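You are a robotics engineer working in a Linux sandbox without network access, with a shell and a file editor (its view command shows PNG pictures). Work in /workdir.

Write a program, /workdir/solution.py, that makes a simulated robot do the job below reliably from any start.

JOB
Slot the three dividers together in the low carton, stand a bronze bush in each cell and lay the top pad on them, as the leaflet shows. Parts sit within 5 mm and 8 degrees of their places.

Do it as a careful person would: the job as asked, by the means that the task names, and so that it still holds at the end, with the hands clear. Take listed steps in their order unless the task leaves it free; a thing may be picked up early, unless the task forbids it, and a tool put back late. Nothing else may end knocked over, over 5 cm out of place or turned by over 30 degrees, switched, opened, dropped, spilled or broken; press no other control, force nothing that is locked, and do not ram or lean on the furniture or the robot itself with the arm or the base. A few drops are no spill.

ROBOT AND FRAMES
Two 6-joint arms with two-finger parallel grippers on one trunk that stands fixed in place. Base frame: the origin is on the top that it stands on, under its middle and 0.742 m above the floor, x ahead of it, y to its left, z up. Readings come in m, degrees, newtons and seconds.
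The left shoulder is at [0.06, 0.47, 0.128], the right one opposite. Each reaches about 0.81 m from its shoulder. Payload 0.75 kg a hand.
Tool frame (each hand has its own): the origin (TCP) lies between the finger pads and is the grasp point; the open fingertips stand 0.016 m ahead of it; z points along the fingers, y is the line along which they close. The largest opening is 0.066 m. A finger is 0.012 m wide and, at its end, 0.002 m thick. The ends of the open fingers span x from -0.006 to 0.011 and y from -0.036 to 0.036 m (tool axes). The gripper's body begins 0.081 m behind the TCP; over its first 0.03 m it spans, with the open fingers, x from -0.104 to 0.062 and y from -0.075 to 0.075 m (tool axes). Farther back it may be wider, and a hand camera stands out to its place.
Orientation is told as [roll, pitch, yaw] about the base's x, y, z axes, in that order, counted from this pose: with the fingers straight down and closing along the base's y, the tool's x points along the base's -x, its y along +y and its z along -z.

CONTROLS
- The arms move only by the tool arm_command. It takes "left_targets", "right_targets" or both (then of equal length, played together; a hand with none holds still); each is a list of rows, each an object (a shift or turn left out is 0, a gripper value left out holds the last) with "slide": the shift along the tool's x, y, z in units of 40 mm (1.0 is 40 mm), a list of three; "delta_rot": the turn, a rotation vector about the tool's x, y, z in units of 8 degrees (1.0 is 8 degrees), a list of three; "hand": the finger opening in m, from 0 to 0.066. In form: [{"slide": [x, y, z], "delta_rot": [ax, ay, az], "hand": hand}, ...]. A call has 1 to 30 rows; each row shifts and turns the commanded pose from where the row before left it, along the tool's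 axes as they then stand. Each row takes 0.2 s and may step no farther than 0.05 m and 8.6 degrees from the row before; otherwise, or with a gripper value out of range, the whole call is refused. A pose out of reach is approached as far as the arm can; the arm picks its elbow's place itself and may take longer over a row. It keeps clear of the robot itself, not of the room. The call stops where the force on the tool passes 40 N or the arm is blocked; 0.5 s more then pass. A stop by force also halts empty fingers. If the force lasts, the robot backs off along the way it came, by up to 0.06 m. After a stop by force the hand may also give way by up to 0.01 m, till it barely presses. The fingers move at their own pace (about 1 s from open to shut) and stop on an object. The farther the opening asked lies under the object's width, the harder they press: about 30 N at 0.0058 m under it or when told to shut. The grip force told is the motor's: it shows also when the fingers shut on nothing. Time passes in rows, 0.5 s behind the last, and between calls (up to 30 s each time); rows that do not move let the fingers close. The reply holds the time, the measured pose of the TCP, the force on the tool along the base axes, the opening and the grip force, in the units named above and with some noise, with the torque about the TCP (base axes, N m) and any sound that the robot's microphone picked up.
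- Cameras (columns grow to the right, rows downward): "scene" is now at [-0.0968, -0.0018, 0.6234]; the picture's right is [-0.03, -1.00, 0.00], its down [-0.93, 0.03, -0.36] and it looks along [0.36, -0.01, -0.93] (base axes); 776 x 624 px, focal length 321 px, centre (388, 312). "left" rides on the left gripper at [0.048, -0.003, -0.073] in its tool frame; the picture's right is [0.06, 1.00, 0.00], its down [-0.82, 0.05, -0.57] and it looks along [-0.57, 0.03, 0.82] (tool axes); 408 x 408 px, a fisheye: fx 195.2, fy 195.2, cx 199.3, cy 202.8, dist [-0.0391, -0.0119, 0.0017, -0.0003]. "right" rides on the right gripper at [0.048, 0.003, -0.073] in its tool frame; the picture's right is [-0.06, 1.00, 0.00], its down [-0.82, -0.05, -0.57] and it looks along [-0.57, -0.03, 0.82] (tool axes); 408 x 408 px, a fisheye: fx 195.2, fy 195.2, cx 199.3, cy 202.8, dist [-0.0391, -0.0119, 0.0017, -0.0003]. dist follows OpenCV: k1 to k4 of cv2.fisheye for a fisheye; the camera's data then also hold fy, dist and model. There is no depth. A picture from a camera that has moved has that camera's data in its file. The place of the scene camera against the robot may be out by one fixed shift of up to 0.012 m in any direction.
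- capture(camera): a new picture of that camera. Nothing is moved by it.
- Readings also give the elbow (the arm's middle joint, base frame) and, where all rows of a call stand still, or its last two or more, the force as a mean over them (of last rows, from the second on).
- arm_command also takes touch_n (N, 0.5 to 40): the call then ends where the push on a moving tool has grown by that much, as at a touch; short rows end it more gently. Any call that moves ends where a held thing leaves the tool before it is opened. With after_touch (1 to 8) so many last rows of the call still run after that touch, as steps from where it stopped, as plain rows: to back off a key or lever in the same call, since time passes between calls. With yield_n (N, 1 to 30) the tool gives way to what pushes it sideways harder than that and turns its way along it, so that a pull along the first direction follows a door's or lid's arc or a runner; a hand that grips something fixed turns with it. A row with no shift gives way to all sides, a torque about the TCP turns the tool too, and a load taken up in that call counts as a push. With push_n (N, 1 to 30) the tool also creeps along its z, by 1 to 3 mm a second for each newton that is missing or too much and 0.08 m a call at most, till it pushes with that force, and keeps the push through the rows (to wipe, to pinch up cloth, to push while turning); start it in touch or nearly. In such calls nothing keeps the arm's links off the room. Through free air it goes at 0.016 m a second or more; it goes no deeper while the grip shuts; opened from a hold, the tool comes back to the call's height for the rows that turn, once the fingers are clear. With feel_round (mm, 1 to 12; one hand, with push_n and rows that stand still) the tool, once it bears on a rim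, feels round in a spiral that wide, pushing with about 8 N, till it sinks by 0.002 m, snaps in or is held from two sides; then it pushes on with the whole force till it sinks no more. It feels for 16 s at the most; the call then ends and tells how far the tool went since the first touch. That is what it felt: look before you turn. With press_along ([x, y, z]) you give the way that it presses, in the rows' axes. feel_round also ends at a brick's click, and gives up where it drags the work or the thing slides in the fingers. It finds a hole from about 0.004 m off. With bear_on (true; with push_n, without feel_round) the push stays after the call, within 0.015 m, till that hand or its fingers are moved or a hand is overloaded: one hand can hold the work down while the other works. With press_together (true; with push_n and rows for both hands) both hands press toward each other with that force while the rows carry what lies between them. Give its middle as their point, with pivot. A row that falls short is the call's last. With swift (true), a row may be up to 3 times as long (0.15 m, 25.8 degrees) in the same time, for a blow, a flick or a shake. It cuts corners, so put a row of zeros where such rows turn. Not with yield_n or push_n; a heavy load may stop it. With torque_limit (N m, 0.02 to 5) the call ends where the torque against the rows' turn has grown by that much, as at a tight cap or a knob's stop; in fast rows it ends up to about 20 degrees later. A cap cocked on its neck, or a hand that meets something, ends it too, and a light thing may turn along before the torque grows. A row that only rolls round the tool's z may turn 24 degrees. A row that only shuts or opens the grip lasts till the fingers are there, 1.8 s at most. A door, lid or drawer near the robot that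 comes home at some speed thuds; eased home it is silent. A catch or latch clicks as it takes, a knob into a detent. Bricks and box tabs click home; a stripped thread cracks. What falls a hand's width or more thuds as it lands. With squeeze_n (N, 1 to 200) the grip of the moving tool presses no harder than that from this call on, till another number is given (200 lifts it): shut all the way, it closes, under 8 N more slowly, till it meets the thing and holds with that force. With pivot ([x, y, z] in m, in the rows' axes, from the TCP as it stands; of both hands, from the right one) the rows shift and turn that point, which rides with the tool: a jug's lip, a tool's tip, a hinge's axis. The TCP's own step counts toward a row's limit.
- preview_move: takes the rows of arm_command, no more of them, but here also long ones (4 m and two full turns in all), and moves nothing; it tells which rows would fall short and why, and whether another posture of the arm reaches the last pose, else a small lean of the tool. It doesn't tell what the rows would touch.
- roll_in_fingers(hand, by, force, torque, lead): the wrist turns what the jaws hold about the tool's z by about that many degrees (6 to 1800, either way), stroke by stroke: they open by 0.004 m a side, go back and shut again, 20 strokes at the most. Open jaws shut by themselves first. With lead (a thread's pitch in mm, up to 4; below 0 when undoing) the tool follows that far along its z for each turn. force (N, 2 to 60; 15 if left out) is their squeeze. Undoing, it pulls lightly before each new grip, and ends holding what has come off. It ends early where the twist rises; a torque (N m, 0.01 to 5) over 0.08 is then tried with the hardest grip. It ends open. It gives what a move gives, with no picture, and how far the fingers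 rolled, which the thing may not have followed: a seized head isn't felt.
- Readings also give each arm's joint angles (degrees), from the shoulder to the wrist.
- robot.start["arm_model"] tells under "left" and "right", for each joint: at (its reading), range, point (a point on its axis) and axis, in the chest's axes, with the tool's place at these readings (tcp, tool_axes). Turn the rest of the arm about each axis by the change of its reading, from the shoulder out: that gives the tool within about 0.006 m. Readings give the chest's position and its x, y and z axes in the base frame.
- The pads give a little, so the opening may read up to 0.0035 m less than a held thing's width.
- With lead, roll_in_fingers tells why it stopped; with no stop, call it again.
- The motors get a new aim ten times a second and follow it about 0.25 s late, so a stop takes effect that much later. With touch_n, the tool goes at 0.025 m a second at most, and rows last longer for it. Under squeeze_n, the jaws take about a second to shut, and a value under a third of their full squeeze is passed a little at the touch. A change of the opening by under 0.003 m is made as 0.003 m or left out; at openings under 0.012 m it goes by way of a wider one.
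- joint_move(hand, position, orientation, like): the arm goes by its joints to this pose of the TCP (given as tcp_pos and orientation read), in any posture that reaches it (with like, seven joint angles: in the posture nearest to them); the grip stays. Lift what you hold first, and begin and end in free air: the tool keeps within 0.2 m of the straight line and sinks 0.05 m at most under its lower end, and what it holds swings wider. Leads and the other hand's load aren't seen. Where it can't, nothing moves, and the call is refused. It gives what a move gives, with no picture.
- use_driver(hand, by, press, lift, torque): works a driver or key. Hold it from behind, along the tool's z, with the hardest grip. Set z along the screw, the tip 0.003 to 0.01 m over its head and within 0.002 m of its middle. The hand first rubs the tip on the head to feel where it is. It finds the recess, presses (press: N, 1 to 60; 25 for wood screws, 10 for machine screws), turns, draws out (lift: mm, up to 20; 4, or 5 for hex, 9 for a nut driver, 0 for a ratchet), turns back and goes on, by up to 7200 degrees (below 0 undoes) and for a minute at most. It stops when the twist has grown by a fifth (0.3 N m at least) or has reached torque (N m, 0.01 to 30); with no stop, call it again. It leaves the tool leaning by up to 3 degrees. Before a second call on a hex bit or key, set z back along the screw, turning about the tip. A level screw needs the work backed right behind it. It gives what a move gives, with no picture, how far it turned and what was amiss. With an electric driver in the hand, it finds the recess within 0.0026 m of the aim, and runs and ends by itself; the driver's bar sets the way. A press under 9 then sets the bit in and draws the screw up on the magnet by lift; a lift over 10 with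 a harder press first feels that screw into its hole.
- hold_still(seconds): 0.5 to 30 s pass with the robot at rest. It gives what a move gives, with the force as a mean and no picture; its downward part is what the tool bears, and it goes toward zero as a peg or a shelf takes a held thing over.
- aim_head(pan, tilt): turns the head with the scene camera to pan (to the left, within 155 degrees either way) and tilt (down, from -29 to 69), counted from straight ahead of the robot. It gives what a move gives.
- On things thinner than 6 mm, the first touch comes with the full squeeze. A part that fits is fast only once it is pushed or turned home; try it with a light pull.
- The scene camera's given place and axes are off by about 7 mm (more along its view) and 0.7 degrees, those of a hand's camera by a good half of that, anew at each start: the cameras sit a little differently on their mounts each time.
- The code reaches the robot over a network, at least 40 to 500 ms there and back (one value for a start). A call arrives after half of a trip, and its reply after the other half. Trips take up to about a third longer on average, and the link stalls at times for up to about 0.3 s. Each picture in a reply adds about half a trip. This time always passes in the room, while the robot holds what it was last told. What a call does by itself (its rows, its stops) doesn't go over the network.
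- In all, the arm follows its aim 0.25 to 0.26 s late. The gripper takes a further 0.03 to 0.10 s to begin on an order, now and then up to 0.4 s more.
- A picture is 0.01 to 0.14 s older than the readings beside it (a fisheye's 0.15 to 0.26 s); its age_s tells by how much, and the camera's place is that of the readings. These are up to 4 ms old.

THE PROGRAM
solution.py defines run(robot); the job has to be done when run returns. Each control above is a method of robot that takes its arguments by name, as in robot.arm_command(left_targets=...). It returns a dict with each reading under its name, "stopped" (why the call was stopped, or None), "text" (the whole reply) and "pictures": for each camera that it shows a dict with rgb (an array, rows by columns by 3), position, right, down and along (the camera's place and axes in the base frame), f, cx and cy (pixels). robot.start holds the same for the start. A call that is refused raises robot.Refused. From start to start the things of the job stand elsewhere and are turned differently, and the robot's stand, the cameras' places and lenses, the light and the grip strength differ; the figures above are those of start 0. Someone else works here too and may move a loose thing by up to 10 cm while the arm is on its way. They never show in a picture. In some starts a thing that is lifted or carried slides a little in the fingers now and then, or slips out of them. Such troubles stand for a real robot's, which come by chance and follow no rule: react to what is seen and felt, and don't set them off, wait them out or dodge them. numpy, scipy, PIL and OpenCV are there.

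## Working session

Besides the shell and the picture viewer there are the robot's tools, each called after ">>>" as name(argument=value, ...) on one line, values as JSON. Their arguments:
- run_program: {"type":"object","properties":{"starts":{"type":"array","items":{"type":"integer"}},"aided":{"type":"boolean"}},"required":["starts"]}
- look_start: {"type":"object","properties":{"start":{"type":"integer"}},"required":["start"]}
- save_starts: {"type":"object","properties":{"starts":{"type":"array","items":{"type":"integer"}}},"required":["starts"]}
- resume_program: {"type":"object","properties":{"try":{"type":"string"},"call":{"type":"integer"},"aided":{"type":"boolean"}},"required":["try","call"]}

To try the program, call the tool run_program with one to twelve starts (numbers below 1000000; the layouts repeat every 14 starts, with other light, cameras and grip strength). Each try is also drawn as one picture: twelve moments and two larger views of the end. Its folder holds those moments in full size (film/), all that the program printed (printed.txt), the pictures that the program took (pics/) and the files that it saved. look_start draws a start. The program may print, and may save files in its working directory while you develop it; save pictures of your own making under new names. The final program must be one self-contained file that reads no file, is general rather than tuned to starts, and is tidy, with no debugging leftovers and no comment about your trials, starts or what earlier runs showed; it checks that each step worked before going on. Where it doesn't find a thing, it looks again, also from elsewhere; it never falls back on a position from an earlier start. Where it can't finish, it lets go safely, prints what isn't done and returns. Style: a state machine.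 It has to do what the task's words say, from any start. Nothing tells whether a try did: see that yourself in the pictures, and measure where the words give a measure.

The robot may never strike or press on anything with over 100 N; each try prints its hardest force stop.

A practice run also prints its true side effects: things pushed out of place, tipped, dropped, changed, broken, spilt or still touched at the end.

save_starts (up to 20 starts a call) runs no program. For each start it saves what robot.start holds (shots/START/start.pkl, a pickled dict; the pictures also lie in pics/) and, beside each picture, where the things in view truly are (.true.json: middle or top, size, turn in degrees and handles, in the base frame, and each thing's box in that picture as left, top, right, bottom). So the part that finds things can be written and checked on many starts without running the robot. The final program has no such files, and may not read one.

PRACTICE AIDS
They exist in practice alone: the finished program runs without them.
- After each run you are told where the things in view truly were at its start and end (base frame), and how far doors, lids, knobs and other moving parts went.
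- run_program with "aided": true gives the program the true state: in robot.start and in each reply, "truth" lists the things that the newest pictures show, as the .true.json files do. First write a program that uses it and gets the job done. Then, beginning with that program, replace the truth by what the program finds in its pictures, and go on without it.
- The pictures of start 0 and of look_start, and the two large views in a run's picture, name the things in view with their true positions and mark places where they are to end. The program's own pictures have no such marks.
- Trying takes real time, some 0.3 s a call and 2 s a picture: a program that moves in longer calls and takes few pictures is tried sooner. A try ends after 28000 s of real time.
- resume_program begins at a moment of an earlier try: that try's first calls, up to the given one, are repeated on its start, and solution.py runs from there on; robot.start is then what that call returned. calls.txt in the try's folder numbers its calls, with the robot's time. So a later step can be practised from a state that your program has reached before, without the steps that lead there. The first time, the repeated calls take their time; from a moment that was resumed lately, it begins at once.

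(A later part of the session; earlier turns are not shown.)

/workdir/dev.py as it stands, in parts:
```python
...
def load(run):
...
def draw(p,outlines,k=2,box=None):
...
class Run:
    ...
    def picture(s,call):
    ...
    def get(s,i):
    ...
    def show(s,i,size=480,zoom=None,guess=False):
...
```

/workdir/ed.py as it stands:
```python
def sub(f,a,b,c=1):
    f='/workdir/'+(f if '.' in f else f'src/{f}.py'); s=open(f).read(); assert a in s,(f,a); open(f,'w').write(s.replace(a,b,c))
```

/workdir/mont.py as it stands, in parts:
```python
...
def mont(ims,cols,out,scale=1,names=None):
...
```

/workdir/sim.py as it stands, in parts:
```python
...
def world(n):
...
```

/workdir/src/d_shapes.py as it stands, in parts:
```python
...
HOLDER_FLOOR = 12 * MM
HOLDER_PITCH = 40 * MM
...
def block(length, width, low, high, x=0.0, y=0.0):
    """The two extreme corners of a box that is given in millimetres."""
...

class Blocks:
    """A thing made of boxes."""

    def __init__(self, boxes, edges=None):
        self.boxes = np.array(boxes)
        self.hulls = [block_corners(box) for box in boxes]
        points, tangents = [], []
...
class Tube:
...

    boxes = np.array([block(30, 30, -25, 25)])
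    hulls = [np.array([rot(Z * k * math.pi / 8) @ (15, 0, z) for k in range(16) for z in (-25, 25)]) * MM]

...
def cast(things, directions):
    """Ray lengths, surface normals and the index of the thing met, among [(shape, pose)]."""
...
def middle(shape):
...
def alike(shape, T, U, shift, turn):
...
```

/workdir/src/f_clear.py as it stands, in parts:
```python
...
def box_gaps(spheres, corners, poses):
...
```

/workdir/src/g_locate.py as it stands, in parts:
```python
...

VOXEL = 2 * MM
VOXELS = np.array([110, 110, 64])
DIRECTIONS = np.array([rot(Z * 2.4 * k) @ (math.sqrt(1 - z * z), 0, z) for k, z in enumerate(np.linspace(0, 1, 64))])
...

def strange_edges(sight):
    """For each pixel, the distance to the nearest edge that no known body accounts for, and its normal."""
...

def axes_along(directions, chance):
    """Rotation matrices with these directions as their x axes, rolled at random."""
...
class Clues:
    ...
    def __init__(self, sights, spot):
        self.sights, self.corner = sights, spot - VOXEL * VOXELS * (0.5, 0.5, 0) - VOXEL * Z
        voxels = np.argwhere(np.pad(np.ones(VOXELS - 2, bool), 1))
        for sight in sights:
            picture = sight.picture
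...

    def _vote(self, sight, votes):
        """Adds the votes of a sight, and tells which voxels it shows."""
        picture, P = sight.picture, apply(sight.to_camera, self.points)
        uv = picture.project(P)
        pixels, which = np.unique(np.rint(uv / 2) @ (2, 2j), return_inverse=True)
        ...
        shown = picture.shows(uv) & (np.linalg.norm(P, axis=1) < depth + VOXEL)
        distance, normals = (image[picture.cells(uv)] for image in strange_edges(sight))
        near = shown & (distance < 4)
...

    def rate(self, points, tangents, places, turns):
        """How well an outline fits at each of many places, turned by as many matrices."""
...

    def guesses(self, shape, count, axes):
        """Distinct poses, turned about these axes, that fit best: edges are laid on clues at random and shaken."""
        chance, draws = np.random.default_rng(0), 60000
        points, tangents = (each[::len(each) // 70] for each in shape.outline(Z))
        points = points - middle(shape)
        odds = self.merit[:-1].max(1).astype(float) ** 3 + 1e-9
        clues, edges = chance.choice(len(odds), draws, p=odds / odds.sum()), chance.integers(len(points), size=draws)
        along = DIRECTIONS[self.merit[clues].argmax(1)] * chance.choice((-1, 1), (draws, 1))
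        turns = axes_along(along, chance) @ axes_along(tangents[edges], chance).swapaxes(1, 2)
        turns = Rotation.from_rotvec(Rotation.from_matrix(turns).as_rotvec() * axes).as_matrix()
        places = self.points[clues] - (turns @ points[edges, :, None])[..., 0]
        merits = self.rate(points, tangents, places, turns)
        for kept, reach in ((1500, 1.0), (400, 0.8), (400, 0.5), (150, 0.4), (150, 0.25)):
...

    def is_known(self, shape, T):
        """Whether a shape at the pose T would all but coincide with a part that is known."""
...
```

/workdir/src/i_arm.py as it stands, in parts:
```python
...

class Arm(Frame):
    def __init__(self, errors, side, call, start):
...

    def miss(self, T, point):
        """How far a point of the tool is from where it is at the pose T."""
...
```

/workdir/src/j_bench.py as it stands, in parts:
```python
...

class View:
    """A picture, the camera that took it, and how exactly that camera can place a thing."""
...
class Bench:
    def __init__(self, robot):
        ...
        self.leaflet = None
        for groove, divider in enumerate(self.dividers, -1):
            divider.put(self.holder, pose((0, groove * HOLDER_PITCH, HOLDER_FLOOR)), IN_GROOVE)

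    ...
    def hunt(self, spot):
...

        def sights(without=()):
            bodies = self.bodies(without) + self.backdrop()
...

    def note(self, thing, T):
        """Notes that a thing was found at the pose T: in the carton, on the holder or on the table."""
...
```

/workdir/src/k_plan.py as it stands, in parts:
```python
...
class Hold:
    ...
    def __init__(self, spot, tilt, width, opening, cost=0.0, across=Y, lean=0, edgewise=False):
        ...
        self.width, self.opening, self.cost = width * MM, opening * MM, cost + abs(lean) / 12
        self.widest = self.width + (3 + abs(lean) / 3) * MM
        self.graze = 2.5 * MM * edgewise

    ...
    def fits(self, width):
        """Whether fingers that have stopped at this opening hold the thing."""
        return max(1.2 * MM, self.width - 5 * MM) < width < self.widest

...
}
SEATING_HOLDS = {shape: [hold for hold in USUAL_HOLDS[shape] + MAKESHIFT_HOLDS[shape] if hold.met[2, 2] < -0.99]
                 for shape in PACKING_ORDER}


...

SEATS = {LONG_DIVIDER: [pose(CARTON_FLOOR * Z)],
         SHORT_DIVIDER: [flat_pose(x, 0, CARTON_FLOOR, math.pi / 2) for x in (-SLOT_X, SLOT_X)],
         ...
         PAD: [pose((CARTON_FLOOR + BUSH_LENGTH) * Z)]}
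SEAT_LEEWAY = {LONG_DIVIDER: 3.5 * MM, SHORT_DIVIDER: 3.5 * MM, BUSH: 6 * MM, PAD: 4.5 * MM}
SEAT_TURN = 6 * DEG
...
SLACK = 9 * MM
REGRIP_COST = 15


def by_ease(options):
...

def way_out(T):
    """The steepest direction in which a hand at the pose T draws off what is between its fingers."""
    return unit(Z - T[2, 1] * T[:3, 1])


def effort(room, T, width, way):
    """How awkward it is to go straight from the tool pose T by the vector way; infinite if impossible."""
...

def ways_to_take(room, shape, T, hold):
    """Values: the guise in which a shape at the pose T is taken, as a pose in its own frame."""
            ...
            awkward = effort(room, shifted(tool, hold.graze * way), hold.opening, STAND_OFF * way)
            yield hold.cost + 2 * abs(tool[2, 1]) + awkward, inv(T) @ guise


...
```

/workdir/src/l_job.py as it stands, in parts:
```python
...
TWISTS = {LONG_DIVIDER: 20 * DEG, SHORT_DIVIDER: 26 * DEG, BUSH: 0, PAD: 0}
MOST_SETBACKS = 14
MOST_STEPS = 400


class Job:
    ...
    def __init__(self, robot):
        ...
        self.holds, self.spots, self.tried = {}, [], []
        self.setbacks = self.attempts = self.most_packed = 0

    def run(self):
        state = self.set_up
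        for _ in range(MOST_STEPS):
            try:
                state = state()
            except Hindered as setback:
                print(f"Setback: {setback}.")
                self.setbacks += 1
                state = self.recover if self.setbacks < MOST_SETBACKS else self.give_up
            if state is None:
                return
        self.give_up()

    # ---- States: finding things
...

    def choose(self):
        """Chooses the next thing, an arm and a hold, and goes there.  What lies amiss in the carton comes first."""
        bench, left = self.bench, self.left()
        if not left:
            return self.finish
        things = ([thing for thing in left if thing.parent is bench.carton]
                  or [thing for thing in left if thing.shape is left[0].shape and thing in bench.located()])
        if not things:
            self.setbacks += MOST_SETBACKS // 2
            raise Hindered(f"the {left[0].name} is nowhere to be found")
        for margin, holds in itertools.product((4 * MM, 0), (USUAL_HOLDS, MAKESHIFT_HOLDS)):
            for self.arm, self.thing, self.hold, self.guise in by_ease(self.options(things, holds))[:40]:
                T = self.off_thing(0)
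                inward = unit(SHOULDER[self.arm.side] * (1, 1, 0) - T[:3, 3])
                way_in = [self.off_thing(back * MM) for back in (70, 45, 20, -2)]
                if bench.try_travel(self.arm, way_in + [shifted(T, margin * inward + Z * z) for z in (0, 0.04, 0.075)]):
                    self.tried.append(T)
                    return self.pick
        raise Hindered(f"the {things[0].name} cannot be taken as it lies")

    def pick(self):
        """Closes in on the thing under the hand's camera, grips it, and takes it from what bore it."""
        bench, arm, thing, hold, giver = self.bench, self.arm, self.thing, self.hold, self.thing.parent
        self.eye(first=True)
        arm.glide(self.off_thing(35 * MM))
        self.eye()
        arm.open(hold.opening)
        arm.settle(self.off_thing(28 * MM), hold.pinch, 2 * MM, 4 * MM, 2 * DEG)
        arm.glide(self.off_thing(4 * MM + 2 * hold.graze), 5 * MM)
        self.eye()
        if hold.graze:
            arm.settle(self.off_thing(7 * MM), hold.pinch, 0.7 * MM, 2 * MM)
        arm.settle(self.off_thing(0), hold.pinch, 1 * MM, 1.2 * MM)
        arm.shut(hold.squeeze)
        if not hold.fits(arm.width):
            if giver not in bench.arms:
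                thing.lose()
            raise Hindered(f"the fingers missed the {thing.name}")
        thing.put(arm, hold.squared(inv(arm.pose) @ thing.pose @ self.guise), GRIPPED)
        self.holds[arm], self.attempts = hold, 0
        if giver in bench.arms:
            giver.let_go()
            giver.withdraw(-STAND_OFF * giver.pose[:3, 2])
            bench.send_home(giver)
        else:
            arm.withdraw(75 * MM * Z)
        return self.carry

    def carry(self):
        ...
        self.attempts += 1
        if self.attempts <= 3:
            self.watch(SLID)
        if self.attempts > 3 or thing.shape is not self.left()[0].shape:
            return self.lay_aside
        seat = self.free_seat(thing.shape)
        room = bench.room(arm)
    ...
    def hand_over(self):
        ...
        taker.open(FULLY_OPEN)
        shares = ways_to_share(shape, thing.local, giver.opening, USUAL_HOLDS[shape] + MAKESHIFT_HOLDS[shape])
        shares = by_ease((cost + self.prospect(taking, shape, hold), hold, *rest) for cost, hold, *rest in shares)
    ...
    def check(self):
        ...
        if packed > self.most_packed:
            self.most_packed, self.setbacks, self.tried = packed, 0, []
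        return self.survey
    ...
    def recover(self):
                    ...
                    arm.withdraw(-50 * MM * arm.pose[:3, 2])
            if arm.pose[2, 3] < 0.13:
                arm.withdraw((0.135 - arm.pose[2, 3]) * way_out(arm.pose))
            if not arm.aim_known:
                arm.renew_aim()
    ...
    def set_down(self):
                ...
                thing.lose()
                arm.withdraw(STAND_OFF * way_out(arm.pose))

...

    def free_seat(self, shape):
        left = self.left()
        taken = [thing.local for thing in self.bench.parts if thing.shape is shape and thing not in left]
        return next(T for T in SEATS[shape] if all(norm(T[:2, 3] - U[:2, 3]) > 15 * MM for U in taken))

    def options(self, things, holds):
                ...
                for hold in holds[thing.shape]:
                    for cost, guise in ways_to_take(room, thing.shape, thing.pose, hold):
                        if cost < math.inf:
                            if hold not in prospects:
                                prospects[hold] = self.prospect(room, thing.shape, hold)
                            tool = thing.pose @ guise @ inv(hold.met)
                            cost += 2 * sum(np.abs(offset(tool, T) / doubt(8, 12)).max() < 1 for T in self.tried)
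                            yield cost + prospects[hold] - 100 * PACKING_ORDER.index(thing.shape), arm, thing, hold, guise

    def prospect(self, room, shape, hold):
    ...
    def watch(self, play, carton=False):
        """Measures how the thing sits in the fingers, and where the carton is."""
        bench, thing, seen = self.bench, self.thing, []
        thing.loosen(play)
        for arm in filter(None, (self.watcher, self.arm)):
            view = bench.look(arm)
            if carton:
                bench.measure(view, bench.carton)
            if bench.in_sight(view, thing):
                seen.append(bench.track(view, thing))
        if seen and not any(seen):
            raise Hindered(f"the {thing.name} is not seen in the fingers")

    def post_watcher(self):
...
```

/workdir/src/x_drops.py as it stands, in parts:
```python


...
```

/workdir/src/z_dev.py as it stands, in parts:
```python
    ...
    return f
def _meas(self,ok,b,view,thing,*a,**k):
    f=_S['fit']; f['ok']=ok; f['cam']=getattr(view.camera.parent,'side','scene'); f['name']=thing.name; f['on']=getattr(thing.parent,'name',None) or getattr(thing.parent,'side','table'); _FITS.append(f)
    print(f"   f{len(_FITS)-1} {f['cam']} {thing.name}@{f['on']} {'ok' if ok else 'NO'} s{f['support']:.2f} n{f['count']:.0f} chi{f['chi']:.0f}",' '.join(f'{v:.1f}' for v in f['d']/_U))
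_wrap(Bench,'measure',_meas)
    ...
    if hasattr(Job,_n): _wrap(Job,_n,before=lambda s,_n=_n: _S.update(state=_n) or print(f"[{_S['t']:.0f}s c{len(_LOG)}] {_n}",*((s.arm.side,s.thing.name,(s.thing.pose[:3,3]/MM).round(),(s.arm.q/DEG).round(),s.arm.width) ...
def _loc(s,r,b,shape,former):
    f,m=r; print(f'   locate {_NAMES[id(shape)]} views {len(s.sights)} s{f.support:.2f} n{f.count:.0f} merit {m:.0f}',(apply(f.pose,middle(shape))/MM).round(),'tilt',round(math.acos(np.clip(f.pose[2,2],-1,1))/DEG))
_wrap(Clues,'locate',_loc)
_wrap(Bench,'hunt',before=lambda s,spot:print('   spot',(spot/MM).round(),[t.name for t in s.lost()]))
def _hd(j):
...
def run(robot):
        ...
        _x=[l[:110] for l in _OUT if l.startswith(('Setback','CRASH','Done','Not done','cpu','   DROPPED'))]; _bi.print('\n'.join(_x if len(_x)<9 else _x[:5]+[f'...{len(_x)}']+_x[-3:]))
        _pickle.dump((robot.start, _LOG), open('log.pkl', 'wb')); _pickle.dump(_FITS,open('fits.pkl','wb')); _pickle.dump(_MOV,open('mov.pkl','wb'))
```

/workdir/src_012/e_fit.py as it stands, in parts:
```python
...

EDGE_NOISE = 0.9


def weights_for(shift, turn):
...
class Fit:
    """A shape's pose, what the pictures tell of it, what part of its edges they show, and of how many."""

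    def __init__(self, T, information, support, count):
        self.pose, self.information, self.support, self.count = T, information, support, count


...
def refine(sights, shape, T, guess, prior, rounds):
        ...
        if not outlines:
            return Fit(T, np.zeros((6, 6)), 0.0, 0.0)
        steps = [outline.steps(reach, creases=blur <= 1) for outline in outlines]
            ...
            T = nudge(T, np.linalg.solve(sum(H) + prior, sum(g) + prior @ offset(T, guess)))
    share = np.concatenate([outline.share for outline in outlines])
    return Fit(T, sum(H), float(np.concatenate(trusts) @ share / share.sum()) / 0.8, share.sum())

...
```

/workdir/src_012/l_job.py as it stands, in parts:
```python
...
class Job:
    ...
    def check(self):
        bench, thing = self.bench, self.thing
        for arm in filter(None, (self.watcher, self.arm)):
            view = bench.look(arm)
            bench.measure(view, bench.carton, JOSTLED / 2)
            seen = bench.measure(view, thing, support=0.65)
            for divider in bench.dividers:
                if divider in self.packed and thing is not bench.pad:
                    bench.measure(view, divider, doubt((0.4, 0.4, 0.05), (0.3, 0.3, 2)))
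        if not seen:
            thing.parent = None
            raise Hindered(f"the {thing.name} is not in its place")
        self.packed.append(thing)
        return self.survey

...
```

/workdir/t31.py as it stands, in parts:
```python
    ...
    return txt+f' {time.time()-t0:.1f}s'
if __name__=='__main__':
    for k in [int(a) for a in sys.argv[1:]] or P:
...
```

```bash
cd /workdir && python3 - <<'EOF'
from ed import sub
# shapes: cores
sub('d_shapes','''class Blocks:
    """A thing made of boxes."""

    def __init__(self, boxes, edges=None):
        self.boxes = np.array(boxes)
''','''def block_core(box):
    """A grid of points that lie well under a box's surface."""
    reach = np.maximum((box[1] - box[0]) / 2 - 2 * MM, 0)
    return box.mean(0) + list(itertools.product(*(np.linspace(-r, r, math.ceil(r / MM - 0.01) + 1) for r in reach)))


class Blocks:
    """A thing made of boxes."""

    def __init__(self, boxes, edges=None):
        self.boxes = np.array(boxes)
        self.core = np.vstack([block_core(box) for box in boxes])
''')
sub('d_shapes','''    boxes = np.array([block(30, 30, -25, 25)])
''','''    boxes = np.array([block(length, width, -25, 25) for length, width in ((30, 12), (23, 23), (12, 30))])
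    core = np.array([rot(Z * k * math.pi / 16) @ (12, 0, z) for k in range(32) for z in range(-23, 24, 2)]) * MM
''')
sub('e_fit','''    """A shape's pose, what the pictures tell of it, what part of its edges they show, and of how many."""

    def __init__(self, T, information, support, count):
        self.pose, self.information, self.support, self.count = T, information, support, count
''','''    """A shape's pose and what the pictures tell of it.  support is the part of its count edge points that show."""

    def __init__(self, T, information, outlines, trusts):
        self.pose, self.information = T, information
        self.edges = [(outline, trust / 0.8) for outline, trust in zip(outlines, trusts)]
        self.count = sum(outline.share.sum() for outline in outlines)
        self.support = sum(outline.share @ shown for outline, shown in self.edges) / (self.count + 1e-9)
''')
sub('e_fit','return Fit(T, np.zeros((6, 6)), 0.0, 0.0)','return Fit(T, np.zeros((6, 6)), [], [])')
sub('e_fit','''    share = np.concatenate([outline.share for outline in outlines])
    return Fit(T, sum(H), float(np.concatenate(trusts) @ share / share.sum()) / 0.8, share.sum())''','''    return Fit(T, sum(H), outlines, trusts)''')
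s=open('src/g_locate.py').read()
a=s.index('def strange_edges'); b=s.index('def axes_along')
s=s[:a]+'''def strange_edges(picture, known):
    """For each pixel, the distance to the nearest edge that no known outline accounts for, and its normal."""
    shade = cv2.GaussianBlur(np.log(picture.rgb + 40), (0, 0), 0.8)
    dx, dy = (cv2.Sobel(shade, cv2.CV_32F, *order) * 125 for order in ((1, 0), (0, 1)))
    edges = cv2.Canny(dx.astype(np.int16), dy.astype(np.int16), 18, 32, L2gradient=True) > 0
    edges &= grown(warmth(picture.rgb) > 0.08, 2) > 0
    channel = np.hypot(dx, dy).argmax(-1)[..., None]
    normals = unit(np.dstack([np.take_along_axis(d, channel, -1) for d in (dx, dy)]))
    spread = np.array(list(itertools.product(np.arange(-2, 2.1, 0.7), np.arange(-3.5, 3.6, 0.7))))
    for outline in known:
        for uv, normal in zip(outline.uv, outline.normals):
            near = picture.cells(uv + spread @ [normal, (normal[1], -normal[0])])
            edges[near] &= np.abs(normals[near] @ normal) < 0.9
    distance, (rows, columns) = ndimage.distance_transform_edt(~edges, return_indices=True)
    return distance, normals[rows, columns]


class Testimony:
    """What a sight shows: the edge points of the known bodies with the evidence for each, and the strange edges."""

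    def __init__(self, sight):
        outlines, points, evidence = [], [], []
        for shape, T in sight.bodies:
            where = inv(sight.to_camera) @ T
            outline = Outline(sight, shape, where)
            if len(outline.uv):
                shown = outline.pull(where, outline.steps(3, creases=True), 0.8)[2] / FULL_TRUST
                outlines.append(outline)
                points.extend(apply(T, outline.points))
                evidence.extend(outline.share * (shown - BY_CHANCE))
        self.picture, self.points, self.evidence = sight.picture, np.reshape(points, (-1, 3)), np.array(evidence)
        self.distance, self.normals = strange_edges(sight.picture, outlines)

    def weigh(self, shape, T, outline, shown):
        """The evidence for one more body: that of its own edges, less that of the edges it would hide."""
        borrowed = self.distance[self.picture.cells(outline.uv)] > 2
        hidden = cast([(shape, T)], unit(self.points))[0] < np.linalg.norm(self.points, axis=1) - 3 * MM
        own = np.minimum(shown - BY_CHANCE, np.where(borrowed, 0.15, 1))
        return outline.share @ own - self.evidence[hidden].sum()


'''+s[b:]
s=s.replace('''VOXEL = 2 * MM
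''','''BY_CHANCE = 0.42
VOXEL = 2 * MM
''')
s=s.replace('''        voxels = np.argwhere(np.pad(np.ones(VOXELS - 2, bool), 1))
''','''        self.testimonies = {sight: Testimony(sight) for sight in sights}
        self.bodies = [(shape, inv(sights[0].to_camera) @ T) for shape, T in sights[0].bodies]
        self.solid = np.zeros(VOXELS, bool)
        for shape, T in self.bodies:
            self.solid[self.cells(apply(T, shape.core))] = True
        voxels = np.argwhere(np.pad(np.ones(VOXELS - 2, bool), 1))
''')
s=s.replace('''    def _vote(self, sight, votes):''','''    def cells(self, points):
        return tuple(np.clip(np.rint((points - self.corner) / VOXEL).astype(int), 0, VOXELS - 1).T)

    def _vote(self, sight, votes):''')
s=s.replace('''        picture, P = sight.picture, apply(sight.to_camera, self.points)
''','''        picture, testimony, P = sight.picture, self.testimonies[sight], apply(sight.to_camera, self.points)
''')
s=s.replace('for image in strange_edges(sight))','for image in (testimony.distance, testimony.normals))')
a=s.index('    def rate('); b=s.index('    def guesses(')
s=s[:a]+s[b:]
s=s.replace('''        chance, draws = np.random.default_rng(0), 60000
        points, tangents = (each[::len(each) // 70] for each in shape.outline(Z))
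        points = points - middle(shape)
''','''        chance, draws = np.random.default_rng(0), 60000
        points, tangents = (each[::len(each) // 70] for each in shape.outline(Z))
        points, core = points - middle(shape), chance.choice(shape.core, 70) - middle(shape)

        def rate(places, turns):
            edge, inner = (self.cells(each @ turns.swapaxes(1, 2) + places[:, None]) for each in (points, core))
            directions = NEAREST_DIRECTION[tuple(np.rint(8 * tangents @ turns.swapaxes(1, 2) + 8).astype(int).T)]
            return self.merit[self.index[edge], directions].mean(0) - 4 * self.solid[inner].mean(0)

''')
s=s.replace('self.rate(points, tangents, ','rate(')
a=s.index('    def is_known(')
s=s[:a]+'''    def overlap(self, shape, T):
        """How many points of a shape's core would lie in the table or in a known body."""
        boxes, poses = zip(*((box, U) for body, U in self.bodies for box in body.boxes))
        core = np.pad(apply(T, shape.core), ((0, 0), (0, 1)))
        gaps = np.minimum(box_gaps(core, np.array(boxes), np.array(poses)), core[:, 2] - self.corner[2] - VOXEL)
        return np.sum(gaps < -0.5 * MM)

    def weigh(self, shape, fit):
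        """The evidence for a fit: less where the shape would hover, and none where it would not have room."""
        evidence = sum(self.testimonies[outline.sight].weigh(shape, outline.sight.to_camera @ fit.pose, outline, shown)
                       for outline, shown in fit.edges) + 0.02 * fit.count * fit.pose[2, 2]
        rests = self.overlap(shape, shifted(fit.pose, -5 * MM * Z)) + self.overlap(shape, shifted(fit.pose, -7 * MM * Z))
        return min(evidence, evidence * (1 if rests else 0.4) * 0.8 ** self.overlap(shape, fit.pose))

    def best_of(self, shape, poses, prior):
        """The evidence and the fit for the best of these poses, once they are drawn on to the edges."""
        fits = [refine(self.sights, shape, T, T, prior, ROUGH_ROUNDS[1:] + FINE_ROUNDS[1:]) for T in poses]
        return max(((self.weigh(shape, fit), fit) for fit in fits), key=lambda found: found[0])

    def locate(self, shape):
        """The evidence and the fit for a shape that may lie any way."""
        prior = weights_for(10 * MM, 20 * DEG)
        T = self.best_of(shape, self.guesses(shape, 6, X + Y + Z) + self.guesses(shape, 3, Z), prior)[1].pose
        return self.best_of(shape, [T, T @ pose(middle(shape), rot(X * math.pi)) @ pose(-middle(shape))], prior)
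'''
open('src/g_locate.py','w').write(s)
sub('e_fit','trust / 0.8) for','trust / FULL_TRUST) for')
sub('e_fit','EDGE_NOISE = 0.9\n','EDGE_NOISE = 0.9\nFULL_TRUST = 0.8\n')

s=open('src/j_bench.py').read()
a=s.index('        def sights(without=()):'); b=s.index('    def note(')
s=s[:a].rstrip('\n')+'''
        if len(shots) > 1:
            self.sort_out([(picture, anchor.pose @ camera) for picture, camera in shots], spot)

    def sort_out(self, shots, spot):
        """Brings the beliefs about what lies round a spot into line with shots [(picture, camera pose)]."""
        def sights(without=()):
            return [Sight(picture, camera, self.bodies(without) + self.backdrop()) for picture, camera in shots]

        doubted = []
        for thing in self.located():
            if thing in self.parts and norm((centre_of(thing) - spot)[:2]) < 90 * MM:
                fit = refine(sights([thing]), thing.shape, thing.pose, thing.pose, np.diag(FALLEN ** -2), FINE_ROUNDS)
                stayed = fit.support > 0.6 and alike(thing.shape, thing.pose, fit.pose, 2 * MM, 3 * DEG)
                doubted += [thing] * (fit.count > 40 and not stayed)
        for thing in doubted:
            thing.lose()
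        while self.lost():
            clues = Clues(sights(), spot)
            merit, thing, T = max(self.findings(clues, doubted), key=lambda finding: finding[0])
            if merit < 20:
                break
            self.note(thing, min((T, T @ HALF_TURN), key=lambda T: norm(offset(thing.pose, T)[3:])))

    def findings(self, clues, doubted):
        """Yields (merit, thing, pose) for the lost things.  A likely place needs less evidence than any other."""
        for thing in self.lost():
            if thing in doubted:
                evidence, fit = clues.best_of(thing.shape, [thing.pose], np.diag(FALLEN ** -2))
                yield 3 * evidence + 40 * (clues.overlap(thing.shape, fit.pose) < 5), thing, fit.pose
        for thing in {thing.shape: thing for thing in doubted + self.lost() if not thing.parent}.values():
            evidence, fit = clues.locate(thing.shape)
            yield evidence, thing, fit.pose
            places = [self.carton.pose @ seat for seat in SEATS.get(thing.shape, [])]
            if thing in self.dividers:
                places += [self.holder.pose @ shifted(groove, X * x * MM) for groove in GROOVES for x in (-8, 0, 8)]
            evidence, fit = clues.best_of(thing.shape, places + [thing.pose], np.diag(FALLEN ** -2) / 9)
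            yield 2 * evidence, thing, fit.pose

'''+s[b:]
s=s.replace('''        for groove, divider in enumerate(self.dividers, -1):
            divider.put(self.holder, pose((0, groove * HOLDER_PITCH, HOLDER_FLOOR)), IN_GROOVE)''','''        for divider, groove in zip(self.dividers, GROOVES):
            divider.put(self.holder, groove, IN_GROOVE)''')
s=s.replace('''        for thing in {thing.shape: thing for thing in doubted + self.lost() if not thing.parent}.values():''','''        strays = sorted(self.lost(), key=lambda thing: thing not in doubted)
        for thing in {thing.shape: thing for thing in strays}.values():''')
open('src/j_bench.py','w').write(s)
s=open('src/k_plan.py').read()
a=s.index('SEATS = {'); b=s.index('SEAT_LEEWAY'); seats=s[a:b]
open('src/k_plan.py','w').write(s[:a]+s[b:])
open('src/d_shapes.py','a').write('''
# Where the dividers stand in their holder, and where the parts belong in the carton.
GROOVES = [pose((0, k * HOLDER_PITCH, HOLDER_FLOOR)) for k in (-1, 0, 1)]
'''+seats)
EOF
grep -n "pose(\|^def \|^HALF\|^FINGERS" src/a_geom.py | head -40
```

```text
16:FINGERS_DOWN = np.diag([-1.0, 1.0, -1.0])
17:HALF_TURN = np.diag([-1.0, -1.0, 1.0, 1.0])
20:def unit(v):
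25:def norm(v):
29:def rot(vector):
33:def rotvec(matrix):
37:def pose(position=(0, 0, 0), rotation=None):
45:def inv(T):
46:    return pose(-T[:3, :3].T @ T[:3, 3], T[:3, :3].T)
49:def apply(T, points):
53:def nudge(T, d):
55:    return T @ pose(d[:3], rot(d[3:6]))
58:def offset(A, B):
64:def shifted(T, v):
66:    return pose(T[:3, 3] + v, T[:3, :3])
69:def flat_pose(x, y, z, yaw):
70:    return pose((x, y, z), rot(Z * yaw))
73:def heading(v):
77:def wrap(angle, period=2 * math.pi):
81:def swing(a, b):
```

```bash
cd /workdir && python3 - <<'EOF'
from ed import sub
sub('k_plan','''        self.widest = self.width + (3 + abs(lean) / 3) * MM
''','')
sub('k_plan','< width < self.widest','< width < self.width + 1.2 * MM')
sub('k_plan','''def ways_to_take(room, shape, T, hold):''','''def snag(room, shape, T):
    """How badly a shape would catch on others if it were lifted from the pose T."""
    core = np.pad(apply(T, shape.core[::3]), ((0, 0), (0, 1)))
    caught = [np.sum(box_gaps(core + (0, 0, z * MM, 0), room.corners, room.poses) < -0.5 * MM) for z in (2, 8, 15, 30)]
    return SNAG_COST * min(1, max(caught) / 4)


def ways_to_take(room, shape, T, hold):''')
sub('k_plan','''            yield hold.cost + 2 * abs(tool[2, 1]) + awkward, inv(T) @ guise
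''','''            if awkward < math.inf:
                yield hold.cost + 2 * abs(tool[2, 1]) + awkward + snag(room, shape, tool @ hold.local), inv(T) @ guise
''')
sub('k_plan','REGRIP_COST = 15\n','REGRIP_COST = 15\nSNAG_COST = 40\n')
sub('l_job','''                    for cost, guise in ways_to_take(room, thing.shape, thing.pose, hold):
                        if cost < math.inf:
                            if hold not in prospects:
                                prospects[hold] = self.prospect(room, thing.shape, hold)
                            tool = thing.pose @ guise @ inv(hold.met)
                            cost += 2 * sum(np.abs(offset(tool, T) / doubt(8, 12)).max() < 1 for T in self.tried)
                            yield cost + prospects[hold] - 100 * PACKING_ORDER.index(thing.shape), arm, thing, hold, guise
''','''                    for cost, guise in ways_to_take(room, thing.shape, thing.pose, hold):
                        if hold not in prospects:
                            prospects[hold] = self.prospect(room, thing.shape, hold)
                        tool = thing.pose @ guise @ inv(hold.met)
                        cost += 2 * sum(np.abs(offset(tool, T) / doubt(8, 12)).max() < 1 for T in self.tried)
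                        yield cost + prospects[hold], arm, thing, hold, guise
''')
s=open('src/l_job.py').read()
a=s.index('    def choose(self):'); b=s.index('    def pick(self):')
s=s[:a]+'''    def choose(self):
        """Chooses the next thing, an arm and a hold, and goes there."""
        bench, left = self.bench, self.left()
        if not left:
            return self.finish
        things = [thing for thing in left if thing.parent is bench.carton]
        if not things:
            things = [thing for thing in left if thing.shape is left[0].shape and thing in bench.located()]
        if not things:
            self.setbacks += MOST_SETBACKS // 3
            raise Hindered(f"the {left[0].name} is nowhere to be found")
        usual = list(self.options(things, USUAL_HOLDS))
        if self.approach([option for option in usual if option[0] < SNAG_COST / 2], 4 * MM):
            return self.pick
        neighbours = [thing for thing in left if thing.parent and thing not in things
                      and any(touching(thing, other) for other in things)]
        options = usual + list(self.options(things, MAKESHIFT_HOLDS))
        options += [(cost + SNAG_COST / 2, *rest) for cost, *rest in self.options(neighbours, ALL_HOLDS)]
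        if self.approach(options, 4 * MM) or self.approach(options, 0):
            return self.pick
        things[0].lose()
        self.setbacks += MOST_SETBACKS // 4
        raise Hindered(f"the {things[0].name} cannot be taken as it lies")

    def approach(self, options, margin):
        """Adopts the best option that keeps the hand a margin off the arm's base, and goes before its thing."""
        for self.arm, self.thing, self.hold, self.guise in by_ease(options)[:50]:
            T = self.off_thing(0)
            inward = margin * unit(SHOULDER[self.arm.side] * (1, 1, 0) - T[:3, 3])
            way_in = [self.off_thing(back * MM) for back in (70, 45, 20, -2)]
            if self.bench.try_travel(self.arm, way_in + [shifted(T, inward + Z * z * MM) for z in (0, 40, 75)]):
                self.tried.append(T)
                self.attempts = 0
                return True
        return False

'''+s[b:]
open('src/l_job.py','w').write(s)
sub('l_job','''        self.holds[arm], self.attempts = hold, 0
        if giver in bench.arms:
            giver.let_go()
            giver.withdraw(-STAND_OFF * giver.pose[:3, 2])
            bench.send_home(giver)
        else:
            arm.withdraw(75 * MM * Z)
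        return self.carry
''','''        self.holds[arm] = hold
        if giver in bench.arms:
            giver.let_go()
            giver.withdraw(-STAND_OFF * giver.pose[:3, 2])
            bench.send_home(giver)
        else:
            self.lift_from(giver)
        return self.carry

    def lift_from(self, base):
        """Lifts the thing, and puts it back if the holder or the carton comes along."""
        bench, arm, start = self.bench, self.arm, self.arm.pose
        for height in (25 * MM, 50 * MM):
            arm.withdraw(height * Z)
            if base is not bench.table and not bench.measure(bench.look(arm), base, 3 * JOSTLED, True, 0.45):
                arm.glide(start, 4 * MM)
                arm.let_go()
                self.thing.lose()
                raise Hindered(f"the {self.thing.name} is jammed in the {base.name}")
''')
sub('l_job','''        if self.attempts <= 3:
            self.watch(SLID)
        if self.attempts > 3 or thing.shape is not self.left()[0].shape:
            return self.lay_aside
''','''        if self.attempts > MOST_ATTEMPTS or not self.may_go_in(thing.shape):
            return self.lay_aside
        self.watch(SLID)
''')
sub('l_job','''    def free_seat(self, shape):
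        left = self.left()
''','''    def may_go_in(self, shape):
        """Whether it is the turn of this shape, and nothing lies amiss in the carton."""
        left = self.left()
        return shape is left[0].shape and all(thing.parent is not self.bench.carton for thing in left)

    def free_seat(self, shape):
        left = self.left()
''')
sub('l_job','''        return next(T for T in SEATS[shape] if all(norm(T[:2, 3] - U[:2, 3]) > 15 * MM for U in taken))''','''        return min(SEATS[shape], key=lambda T: any(norm(T[:2, 3] - U[:2, 3]) < 15 * MM for U in taken))''')
sub('l_job','MOST_SETBACKS = 14\nMOST_STEPS = 400\n','''# How long to go on with one grip, and how long without getting one more part packed.
MOST_ATTEMPTS = 5
MOST_SETBACKS = 14
MOST_STEPS = 120
''')
sub('l_job','''        state = self.set_up
        for _ in range(MOST_STEPS):
            try:
                state = state()
            except Hindered as setback:
                print(f"Setback: {setback}.")
                self.setbacks += 1
                state = self.recover if self.setbacks < MOST_SETBACKS else self.give_up
            if state is None:
                return
        self.give_up()
''','''        state = self.set_up
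        while state:
            self.steps += 1
            if self.steps > MOST_STEPS or self.setbacks > MOST_SETBACKS:
                state = self.give_up
            try:
                state = state()
            except Hindered as setback:
                print(f"Setback: {setback}.")
                self.setbacks += 1
                state = self.recover
''')
sub('l_job','self.setbacks = self.attempts = self.most_packed = 0','self.steps = self.setbacks = self.attempts = self.most_packed = 0')
sub('l_job','self.most_packed, self.setbacks, self.tried = packed, 0, []','self.most_packed, self.steps, self.setbacks, self.tried = packed, 0, 0, []')
sub('l_job','USUAL_HOLDS[shape] + MAKESHIFT_HOLDS[shape])','ALL_HOLDS[shape])')
sub('k_plan','''SEATING_HOLDS = {shape: [hold for hold in USUAL_HOLDS[shape] + MAKESHIFT_HOLDS[shape] if hold.met[2, 2] < -0.99]
                 for shape in PACKING_ORDER}
''','''ALL_HOLDS = {shape: USUAL_HOLDS[shape] + MAKESHIFT_HOLDS[shape] for shape in PACKING_ORDER}
SEATING_HOLDS = {shape: [hold for hold in holds if hold.met[2, 2] < -0.99] for shape, holds in ALL_HOLDS.items()}
''')
sub('j_bench','''class View:''','''def touching(thing, other):
    rim = np.pad(apply(thing.pose, thing.shape.outline(X)[0]), ((0, 0), (0, 1)))
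    return box_gaps(rim, other.shape.boxes, other.pose[None]).min() < 4 * MM


class View:''')
sub('l_job','''        bench, thing, seen = self.bench, self.thing, []
        thing.loosen(play)
        for arm in filter(None, (self.watcher, self.arm)):
            view = bench.look(arm)
            if carton:
                bench.measure(view, bench.carton)
            if bench.in_sight(view, thing):
                seen.append(bench.track(view, thing))
        if seen and not any(seen):
            raise Hindered(f"the {thing.name} is not seen in the fingers")
''','''        bench, thing = self.bench, self.thing
        thing.loosen(play)
        seen = {thing: [], bench.carton: []}
        for arm in filter(None, (self.watcher, self.arm)):
            view = bench.look(arm)
            if carton and bench.in_sight(view, bench.carton):
                seen[bench.carton].append(any(bench.measure(view, bench.carton, more * JOSTLED) for more in (0, 4)))
            if bench.in_sight(view, thing):
                seen[thing].append(bench.track(view, thing))
        for each, verdicts in seen.items():
            if verdicts and not any(verdicts):
                raise Hindered(f"the {each.name} is not seen where it should be")
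''')
sub('l_job','''            if arm.pose[2, 3] < 0.13:
                arm.withdraw((0.135 - arm.pose[2, 3]) * way_out(arm.pose))
''','''            arm.rise(0.135)
''')
sub('l_job','arm.withdraw(STAND_OFF * way_out(arm.pose))','arm.rise(0.135)')
sub('k_plan','''def way_out(T):
    """The steepest direction in which a hand at the pose T draws off what is between its fingers."""
    return unit(Z - T[2, 1] * T[:3, 1])


''','')
sub('i_arm','''class Arm(Frame):''','''def way_out(T):
    """The steepest direction in which a hand at the pose T draws off what is between its fingers."""
    return unit(Z - T[2, 1] * T[:3, 1])


class Arm(Frame):''')
sub('i_arm','''    def miss(self''','''    def rise(self, level):
        """Draws the hand up toward a level, as far as the arm can follow."""
        way, length = way_out(self.pose), 0
        while (self.pose[2, 3] + length < level
               and self.joints_for(shifted(self.pose, way * (length + 15 * MM))) is not None):
            length += 10 * MM
        if length:
            self.withdraw(way * length)

    def miss(self''')

# dev
sub('z_dev','''def _loc(s,r,b,shape,former):
    f,m=r; print(f'   locate {_NAMES[id(shape)]} views {len(s.sights)} s{f.support:.2f} n{f.count:.0f} merit {m:.0f}',(apply(f.pose,middle(shape))/MM).round(),'tilt',round(math.acos(np.clip(f.pose[2,2],-1,1))/DEG))
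_wrap(Clues,'locate',_loc)
''','''_fd=Bench.findings
def _where(shape,T): return f"{(apply(T,middle(shape))/MM).round().astype(int)}t{round(math.acos(np.clip(T[2,2],-1,1))/DEG)}"
def _findings(s,*a):
    r=list(_fd(s,*a)); print('   findings',*[f"{t.name[:5]} {m:.0f} {_where(t.shape,T)} |" for m,t,T in sorted(r,key=lambda f:-f[0])[:4]]); return r
Bench.findings=_findings
_HUNTS=[]
_wrap(Bench,'look',lambda s,v,b,*a:setattr(v.picture,'call',len(_LOG)))
def _dump(s,shots,spot):
    idx=lambda p:s.things.index(p) if p in s.things else 'table' if p is s.table else None
    tr=list({(t['name'],tuple(np.round(np.array(t['centre'])/.004))):t for p,_ in shots for t in _LOG[p.call-1][2].get('truth',[])}.values())
    _HUNTS.append(dict(spot=spot,table=s.table.pose,leaflet=s.leaflet,things=[(idx(t.parent),t.local) for t in s.things],truth=tr,views=[(cv2.imencode('.png',p.usable)[1],T,p.call) for p,T in shots]))
    print('   TRULY',*[f"{t['name'][:5]}{(np.array(t['centre'])/MM).round().astype(int)}t{t['tilt']}" for t in tr if norm((t['centre']-spot)[:2])<.1])
_wrap(Bench,'sort_out',before=_dump)
''')
sub('z_dev',"_pickle.dump(_MOV,open('mov.pkl','wb'))","_pickle.dump(_MOV,open('mov.pkl','wb')); _pickle.dump(_HUNTS,open('hunts2.pkl','wb'))")
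sub('z_dev','''def _meas(self,ok,b,view,thing,*a,**k):
''','''def _meas(self,ok,b,view,thing,*a,**k):
    if not ok and k.get('support')==0.7: return
''')
EOF
cat > src/x_inject.py <<'EOF'


# dev only: opens the fingers at a random time of a carry, to exercise the recovery
_INJ = {'at': None, 'plan': lambda job: None, 'rng': None}
_send0 = Arm._send
def _send(self, rows, **k_):
    job = _INJ.get('job')
    if _INJ['at'] is not None and job.thing.parent in job.bench.arms and 'hand' not in rows[0]:
        _INJ.setdefault('t0', _S['t']); holder = job.thing.parent
        k = max(0, int((_INJ['t0'] + _INJ['at'] - _S['t']) / 0.2))
        if k < len(rows):
            _INJ['at'] = None
            print('   INJECT drop of', job.thing.name, 'in', _S['state'], (job.thing.pose[:3, 3] / MM).round())
            w = float(min(0.066, holder.width + 0.012))
            if holder is self:
                rows = [dict(r) for r in rows[:k + 3]]; rows[k]['hand'] = w
                _send0(self, rows + [row(np.zeros(6))] * 3)
            else:
                _send0(self, rows); _send0(holder, [{'hand': w}] + [row(np.zeros(6))] * 3)
            holder.shut(200)
            try: holder._lose_aim('')
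            except Hindered: raise Hindered('injected slip')
    _send0(self, rows, **k_)
Arm._send = _send
_pick0 = Job.pick
def _pick(self):
    if _INJ['rng'] is None:
        _INJ['rng'] = np.random.default_rng(int(np.asarray(self.bench.robot.start['pictures']['scene']['f']) * 1000))
    _INJ['job'] = self; _INJ.pop('t0', None); _INJ['at'] = _INJ['plan'](self)
    return _pick0(self)
Job.pick = _pick
def _when():
    return _INJ['rng'].uniform(3, 30)
EOF
cat > t30.py <<'EOF'
# replays hunts offline: t30.py [k...]
from sim import *
import sys,time,multiprocessing as mp
cv2.setNumThreads(1)
def cases():
    out=[]
    for pat in ('hunts','hunts2'):
        for f in sorted(glob.glob(f'runs/*/{pat}.pkl')):
            out+=[(f.split('/')[1],h) for h in pickle.load(open(f,'rb'))[:7]]
    return out
C=cases()
def restore(k):
    run,h=C[k]; j,b=world(0); b.table.local=h['table']; b.leaflet=h['leaflet']; R=Run(run,globals()); shots=[]
    for u,T,c in h['views']:
        p=R.picture(c); p.usable=cv2.imdecode(u,0)
        if p.dist is not None: shots.append((p,T))
    if 'things' in h:
        for t,(p,T) in zip(b.things,h['things']): t.put(None if p is None else b.table if p=='table' else b.things[p],T,STILL)
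        return j,b,shots,h['spot']
    for t in b.things: t.parent=None
    for n,T in h['bodies']:
        if n!='BATTENS': b.note(next(t for t in b.things if t.shape is globals()[n] and t.parent is None),T)
    t=next(t for t in b.things if t.shape is globals()[h['shape']] and t.parent is None); t.local=h['last']
    b.things=[x for x in b.things if x.parent or x is t]
    U=[x for x in h['truth'] if all(norm(centre_of(o)-x['centre'])>.022 for o in b.located() if o.shape is t.shape)]
    c=min(U,key=lambda x:norm(x['centre']-h['last'][:3,3]))['centre'] if U else h['last'][:3,3]
    return j,b,shots,np.r_[np.array(c[:2])+np.random.default_rng(k).normal(0,.012,2),h['table'][2,3]]
def desc(h): T=inv(h.met); return ' '.join(f"{(apply(T,h.pinch)/MM).round().astype(int)} p{T[:3,2].round(1)} o{h.opening/MM:.0f}".split())
def one(k):
    j,b,shots,spot=restore(k); h=C[k][1]; t0=time.process_time(); log=[]; fd=b.findings; noted=[]; nt=b.note
    b.findings=lambda *a:(log.append(sorted(fd(*a),key=lambda f:-f[0])),log[-1])[1]; b.note=lambda t,T:(noted.append(t),nt(t,T))
    b.sort_out(shots,spot); txt=f'{k}'; ims=[]
    for t,l in zip(noted,log):
        c=centre_of(t); U=[x for x in h['truth'] if t.name in x['name']]; x=min(U,key=lambda x:norm(x['centre']-c),default=None)
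        txt+=f" | {t.name[:5]} m{l[0][0]:.0f}"+(f" d{norm(c-x['centre'])/MM:.0f} t{math.acos(np.clip(t.pose[2,2],-1,1))/DEG:.0f}/{x['tilt']}" if x else '')
    if b.lost(): txt+=f" | LOST {[t.name for t in b.lost()]} {log[-1][0][0]:.0f}"
    for t in noted:
        if t in b.parts and t in j.left() and 'things' in h:
            o=min(j.options([t],ALL_HOLDS),key=lambda o:o[0],default=None); txt+=f' >{t.name[:5]} '+(f'{o[0]:.0f}' if o else 'NONE')
    S=lambda t:[Sight(p,T,b.bodies([t])) for p,T in shots]
    O=[[Outline(s,t.shape,t.pose) for s in S(t)] for t in noted]; n=int(np.argmax([o.share.sum() for o in O[0]])) if O else 0
    p,T=shots[n]; P=apply(inv(T),centre_of(noted[0]) if noted else spot); r=int(min(200,p.focal[0]*.085/norm(P))); uv=np.clip(p.project(P),r,408-r).astype(int)
    im=draw(p,[o[n] for o in O],SZ/2/r,(*(uv-r),*(uv+r))); cv2.putText(im,f'{k}',(3,14),0,.5,(0,255,255),1)
    return txt+f' {time.process_time()-t0:.0f}s',cv2.resize(im,(SZ,SZ))
if __name__=='__main__':
    ks=[k for a in sys.argv[1:] for k in (range(int(a.split('-')[0]),min(len(C),int(a.split('-')[1] or 9999)+1)) if '-' in a else [int(a)])]
    SZ=200 if len(ks)>24 else 300
    with mp.Pool(2) as p: R=p.map(one,ks,1)
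    print('\n'.join(r[0] for r in R)); mont([r[1] for r in R],min(len(R),1800//SZ),'v/m.png')
EOF
./mk.sh dev "src/x_inject.py src/x_drops.py"; time python3 t30.py 0-56 2>&1 | tail -60
```

```text
2485 solution.py
0 | short m52 d6 t1/0 9s
1 | short m102 d3 t0/0 10s
2 | short m222 d6 t0/0 11s
3 | long  m101 d3 t22/22 10s
4 | long  m137 d5 t1/1 12s
5 | long  m137 d12 t60/60 11s
6 | short m84 d12 t65/60 | LOST ['short divider'] 0 14s
7 | LOST ['short divider'] 18 6s
8 | short m57 d14 t4/1 11s
9 | long  m40 | short m62 d14 t39/38 25s
10 | long  m142 d5 t0/0 11s
11 | LOST ['short divider'] 9 9s
12 | short m101 d14 t1/0 9s
13 | bush m83 d5 t90/90 8s
14 | bush m174 d7 t0/180 9s
15 | short m122 | bush m77 d8 t1/180 19s
16 | bush m171 d8 t0/180 9s
17 | long  m398 | bush m176 d7 t0/180 25s
18 | short m156 d10 t1/2 10s
19 | short m181 d10 t0/0 10s
20 | long  m146 d4 t0/0 10s
21 | bush m220 | short m104 d3 t90/90 24s
22 | short m164 d3 t89/90 7s
23 | long  m169 d15 t1/1 12s
24 | short m43 d15 t90/90 12s
25 | short m233 d14 t90/90 11s
26 | long  m195 d4 t0/0 11s
27 | short m198 d4 t89/90 9s
28 | short m68 d4 t90/90 11s
29 | short m110 d13 t90/90 9s
30 | short m144 d14 t0/0 10s
31 | bush m207 | short m141 d14 t90/90 26s
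32 | short m103 d14 t81/82 11s
33 | long  m197 d10 t10/10 9s
34 | short m114 d9 t2/1 8s
35 | short m89 d10 t0/0 11s
36 | long  m148 d13 t1/1 12s
37 | short m97 d14 t1/1 8s
38 | short m96 d13 t1/1 10s
39 | short m114 d5 t0/0 8s
40 | short m85 d5 t0/0 9s
41 | long  m171 d5 t0/0 11s
42 | short m98 d6 t0/1 8s
43 | short m94 d7 t90/90 11s
44 | bush m140 | long  m118 d5 t0/0 21s
45 | short m76 d6 t23/22 10s
46 | short m48 d4 t28/22 12s
47 | long  m98 d4 t123/122 8s
48 | short m83 d4 t90/90 8s
49 | short m121 d4 t89/90 8s
50 | bush m40 d3 t90/90 5s
51 | bush m65 d7 t0/0 5s
52 | bush m28 d6 t0/0 5s
53 | long  m236 | short m124 | bush m118 d5 t1/0 41s
54 | bush m112 d5 t0/0 7s
55 | bush m32 d6 t0/0 5s
56 | top p m120 d6 t0/0 6s
real	5m49.050s
user	10m27.283s
sys	0m41.167s
```

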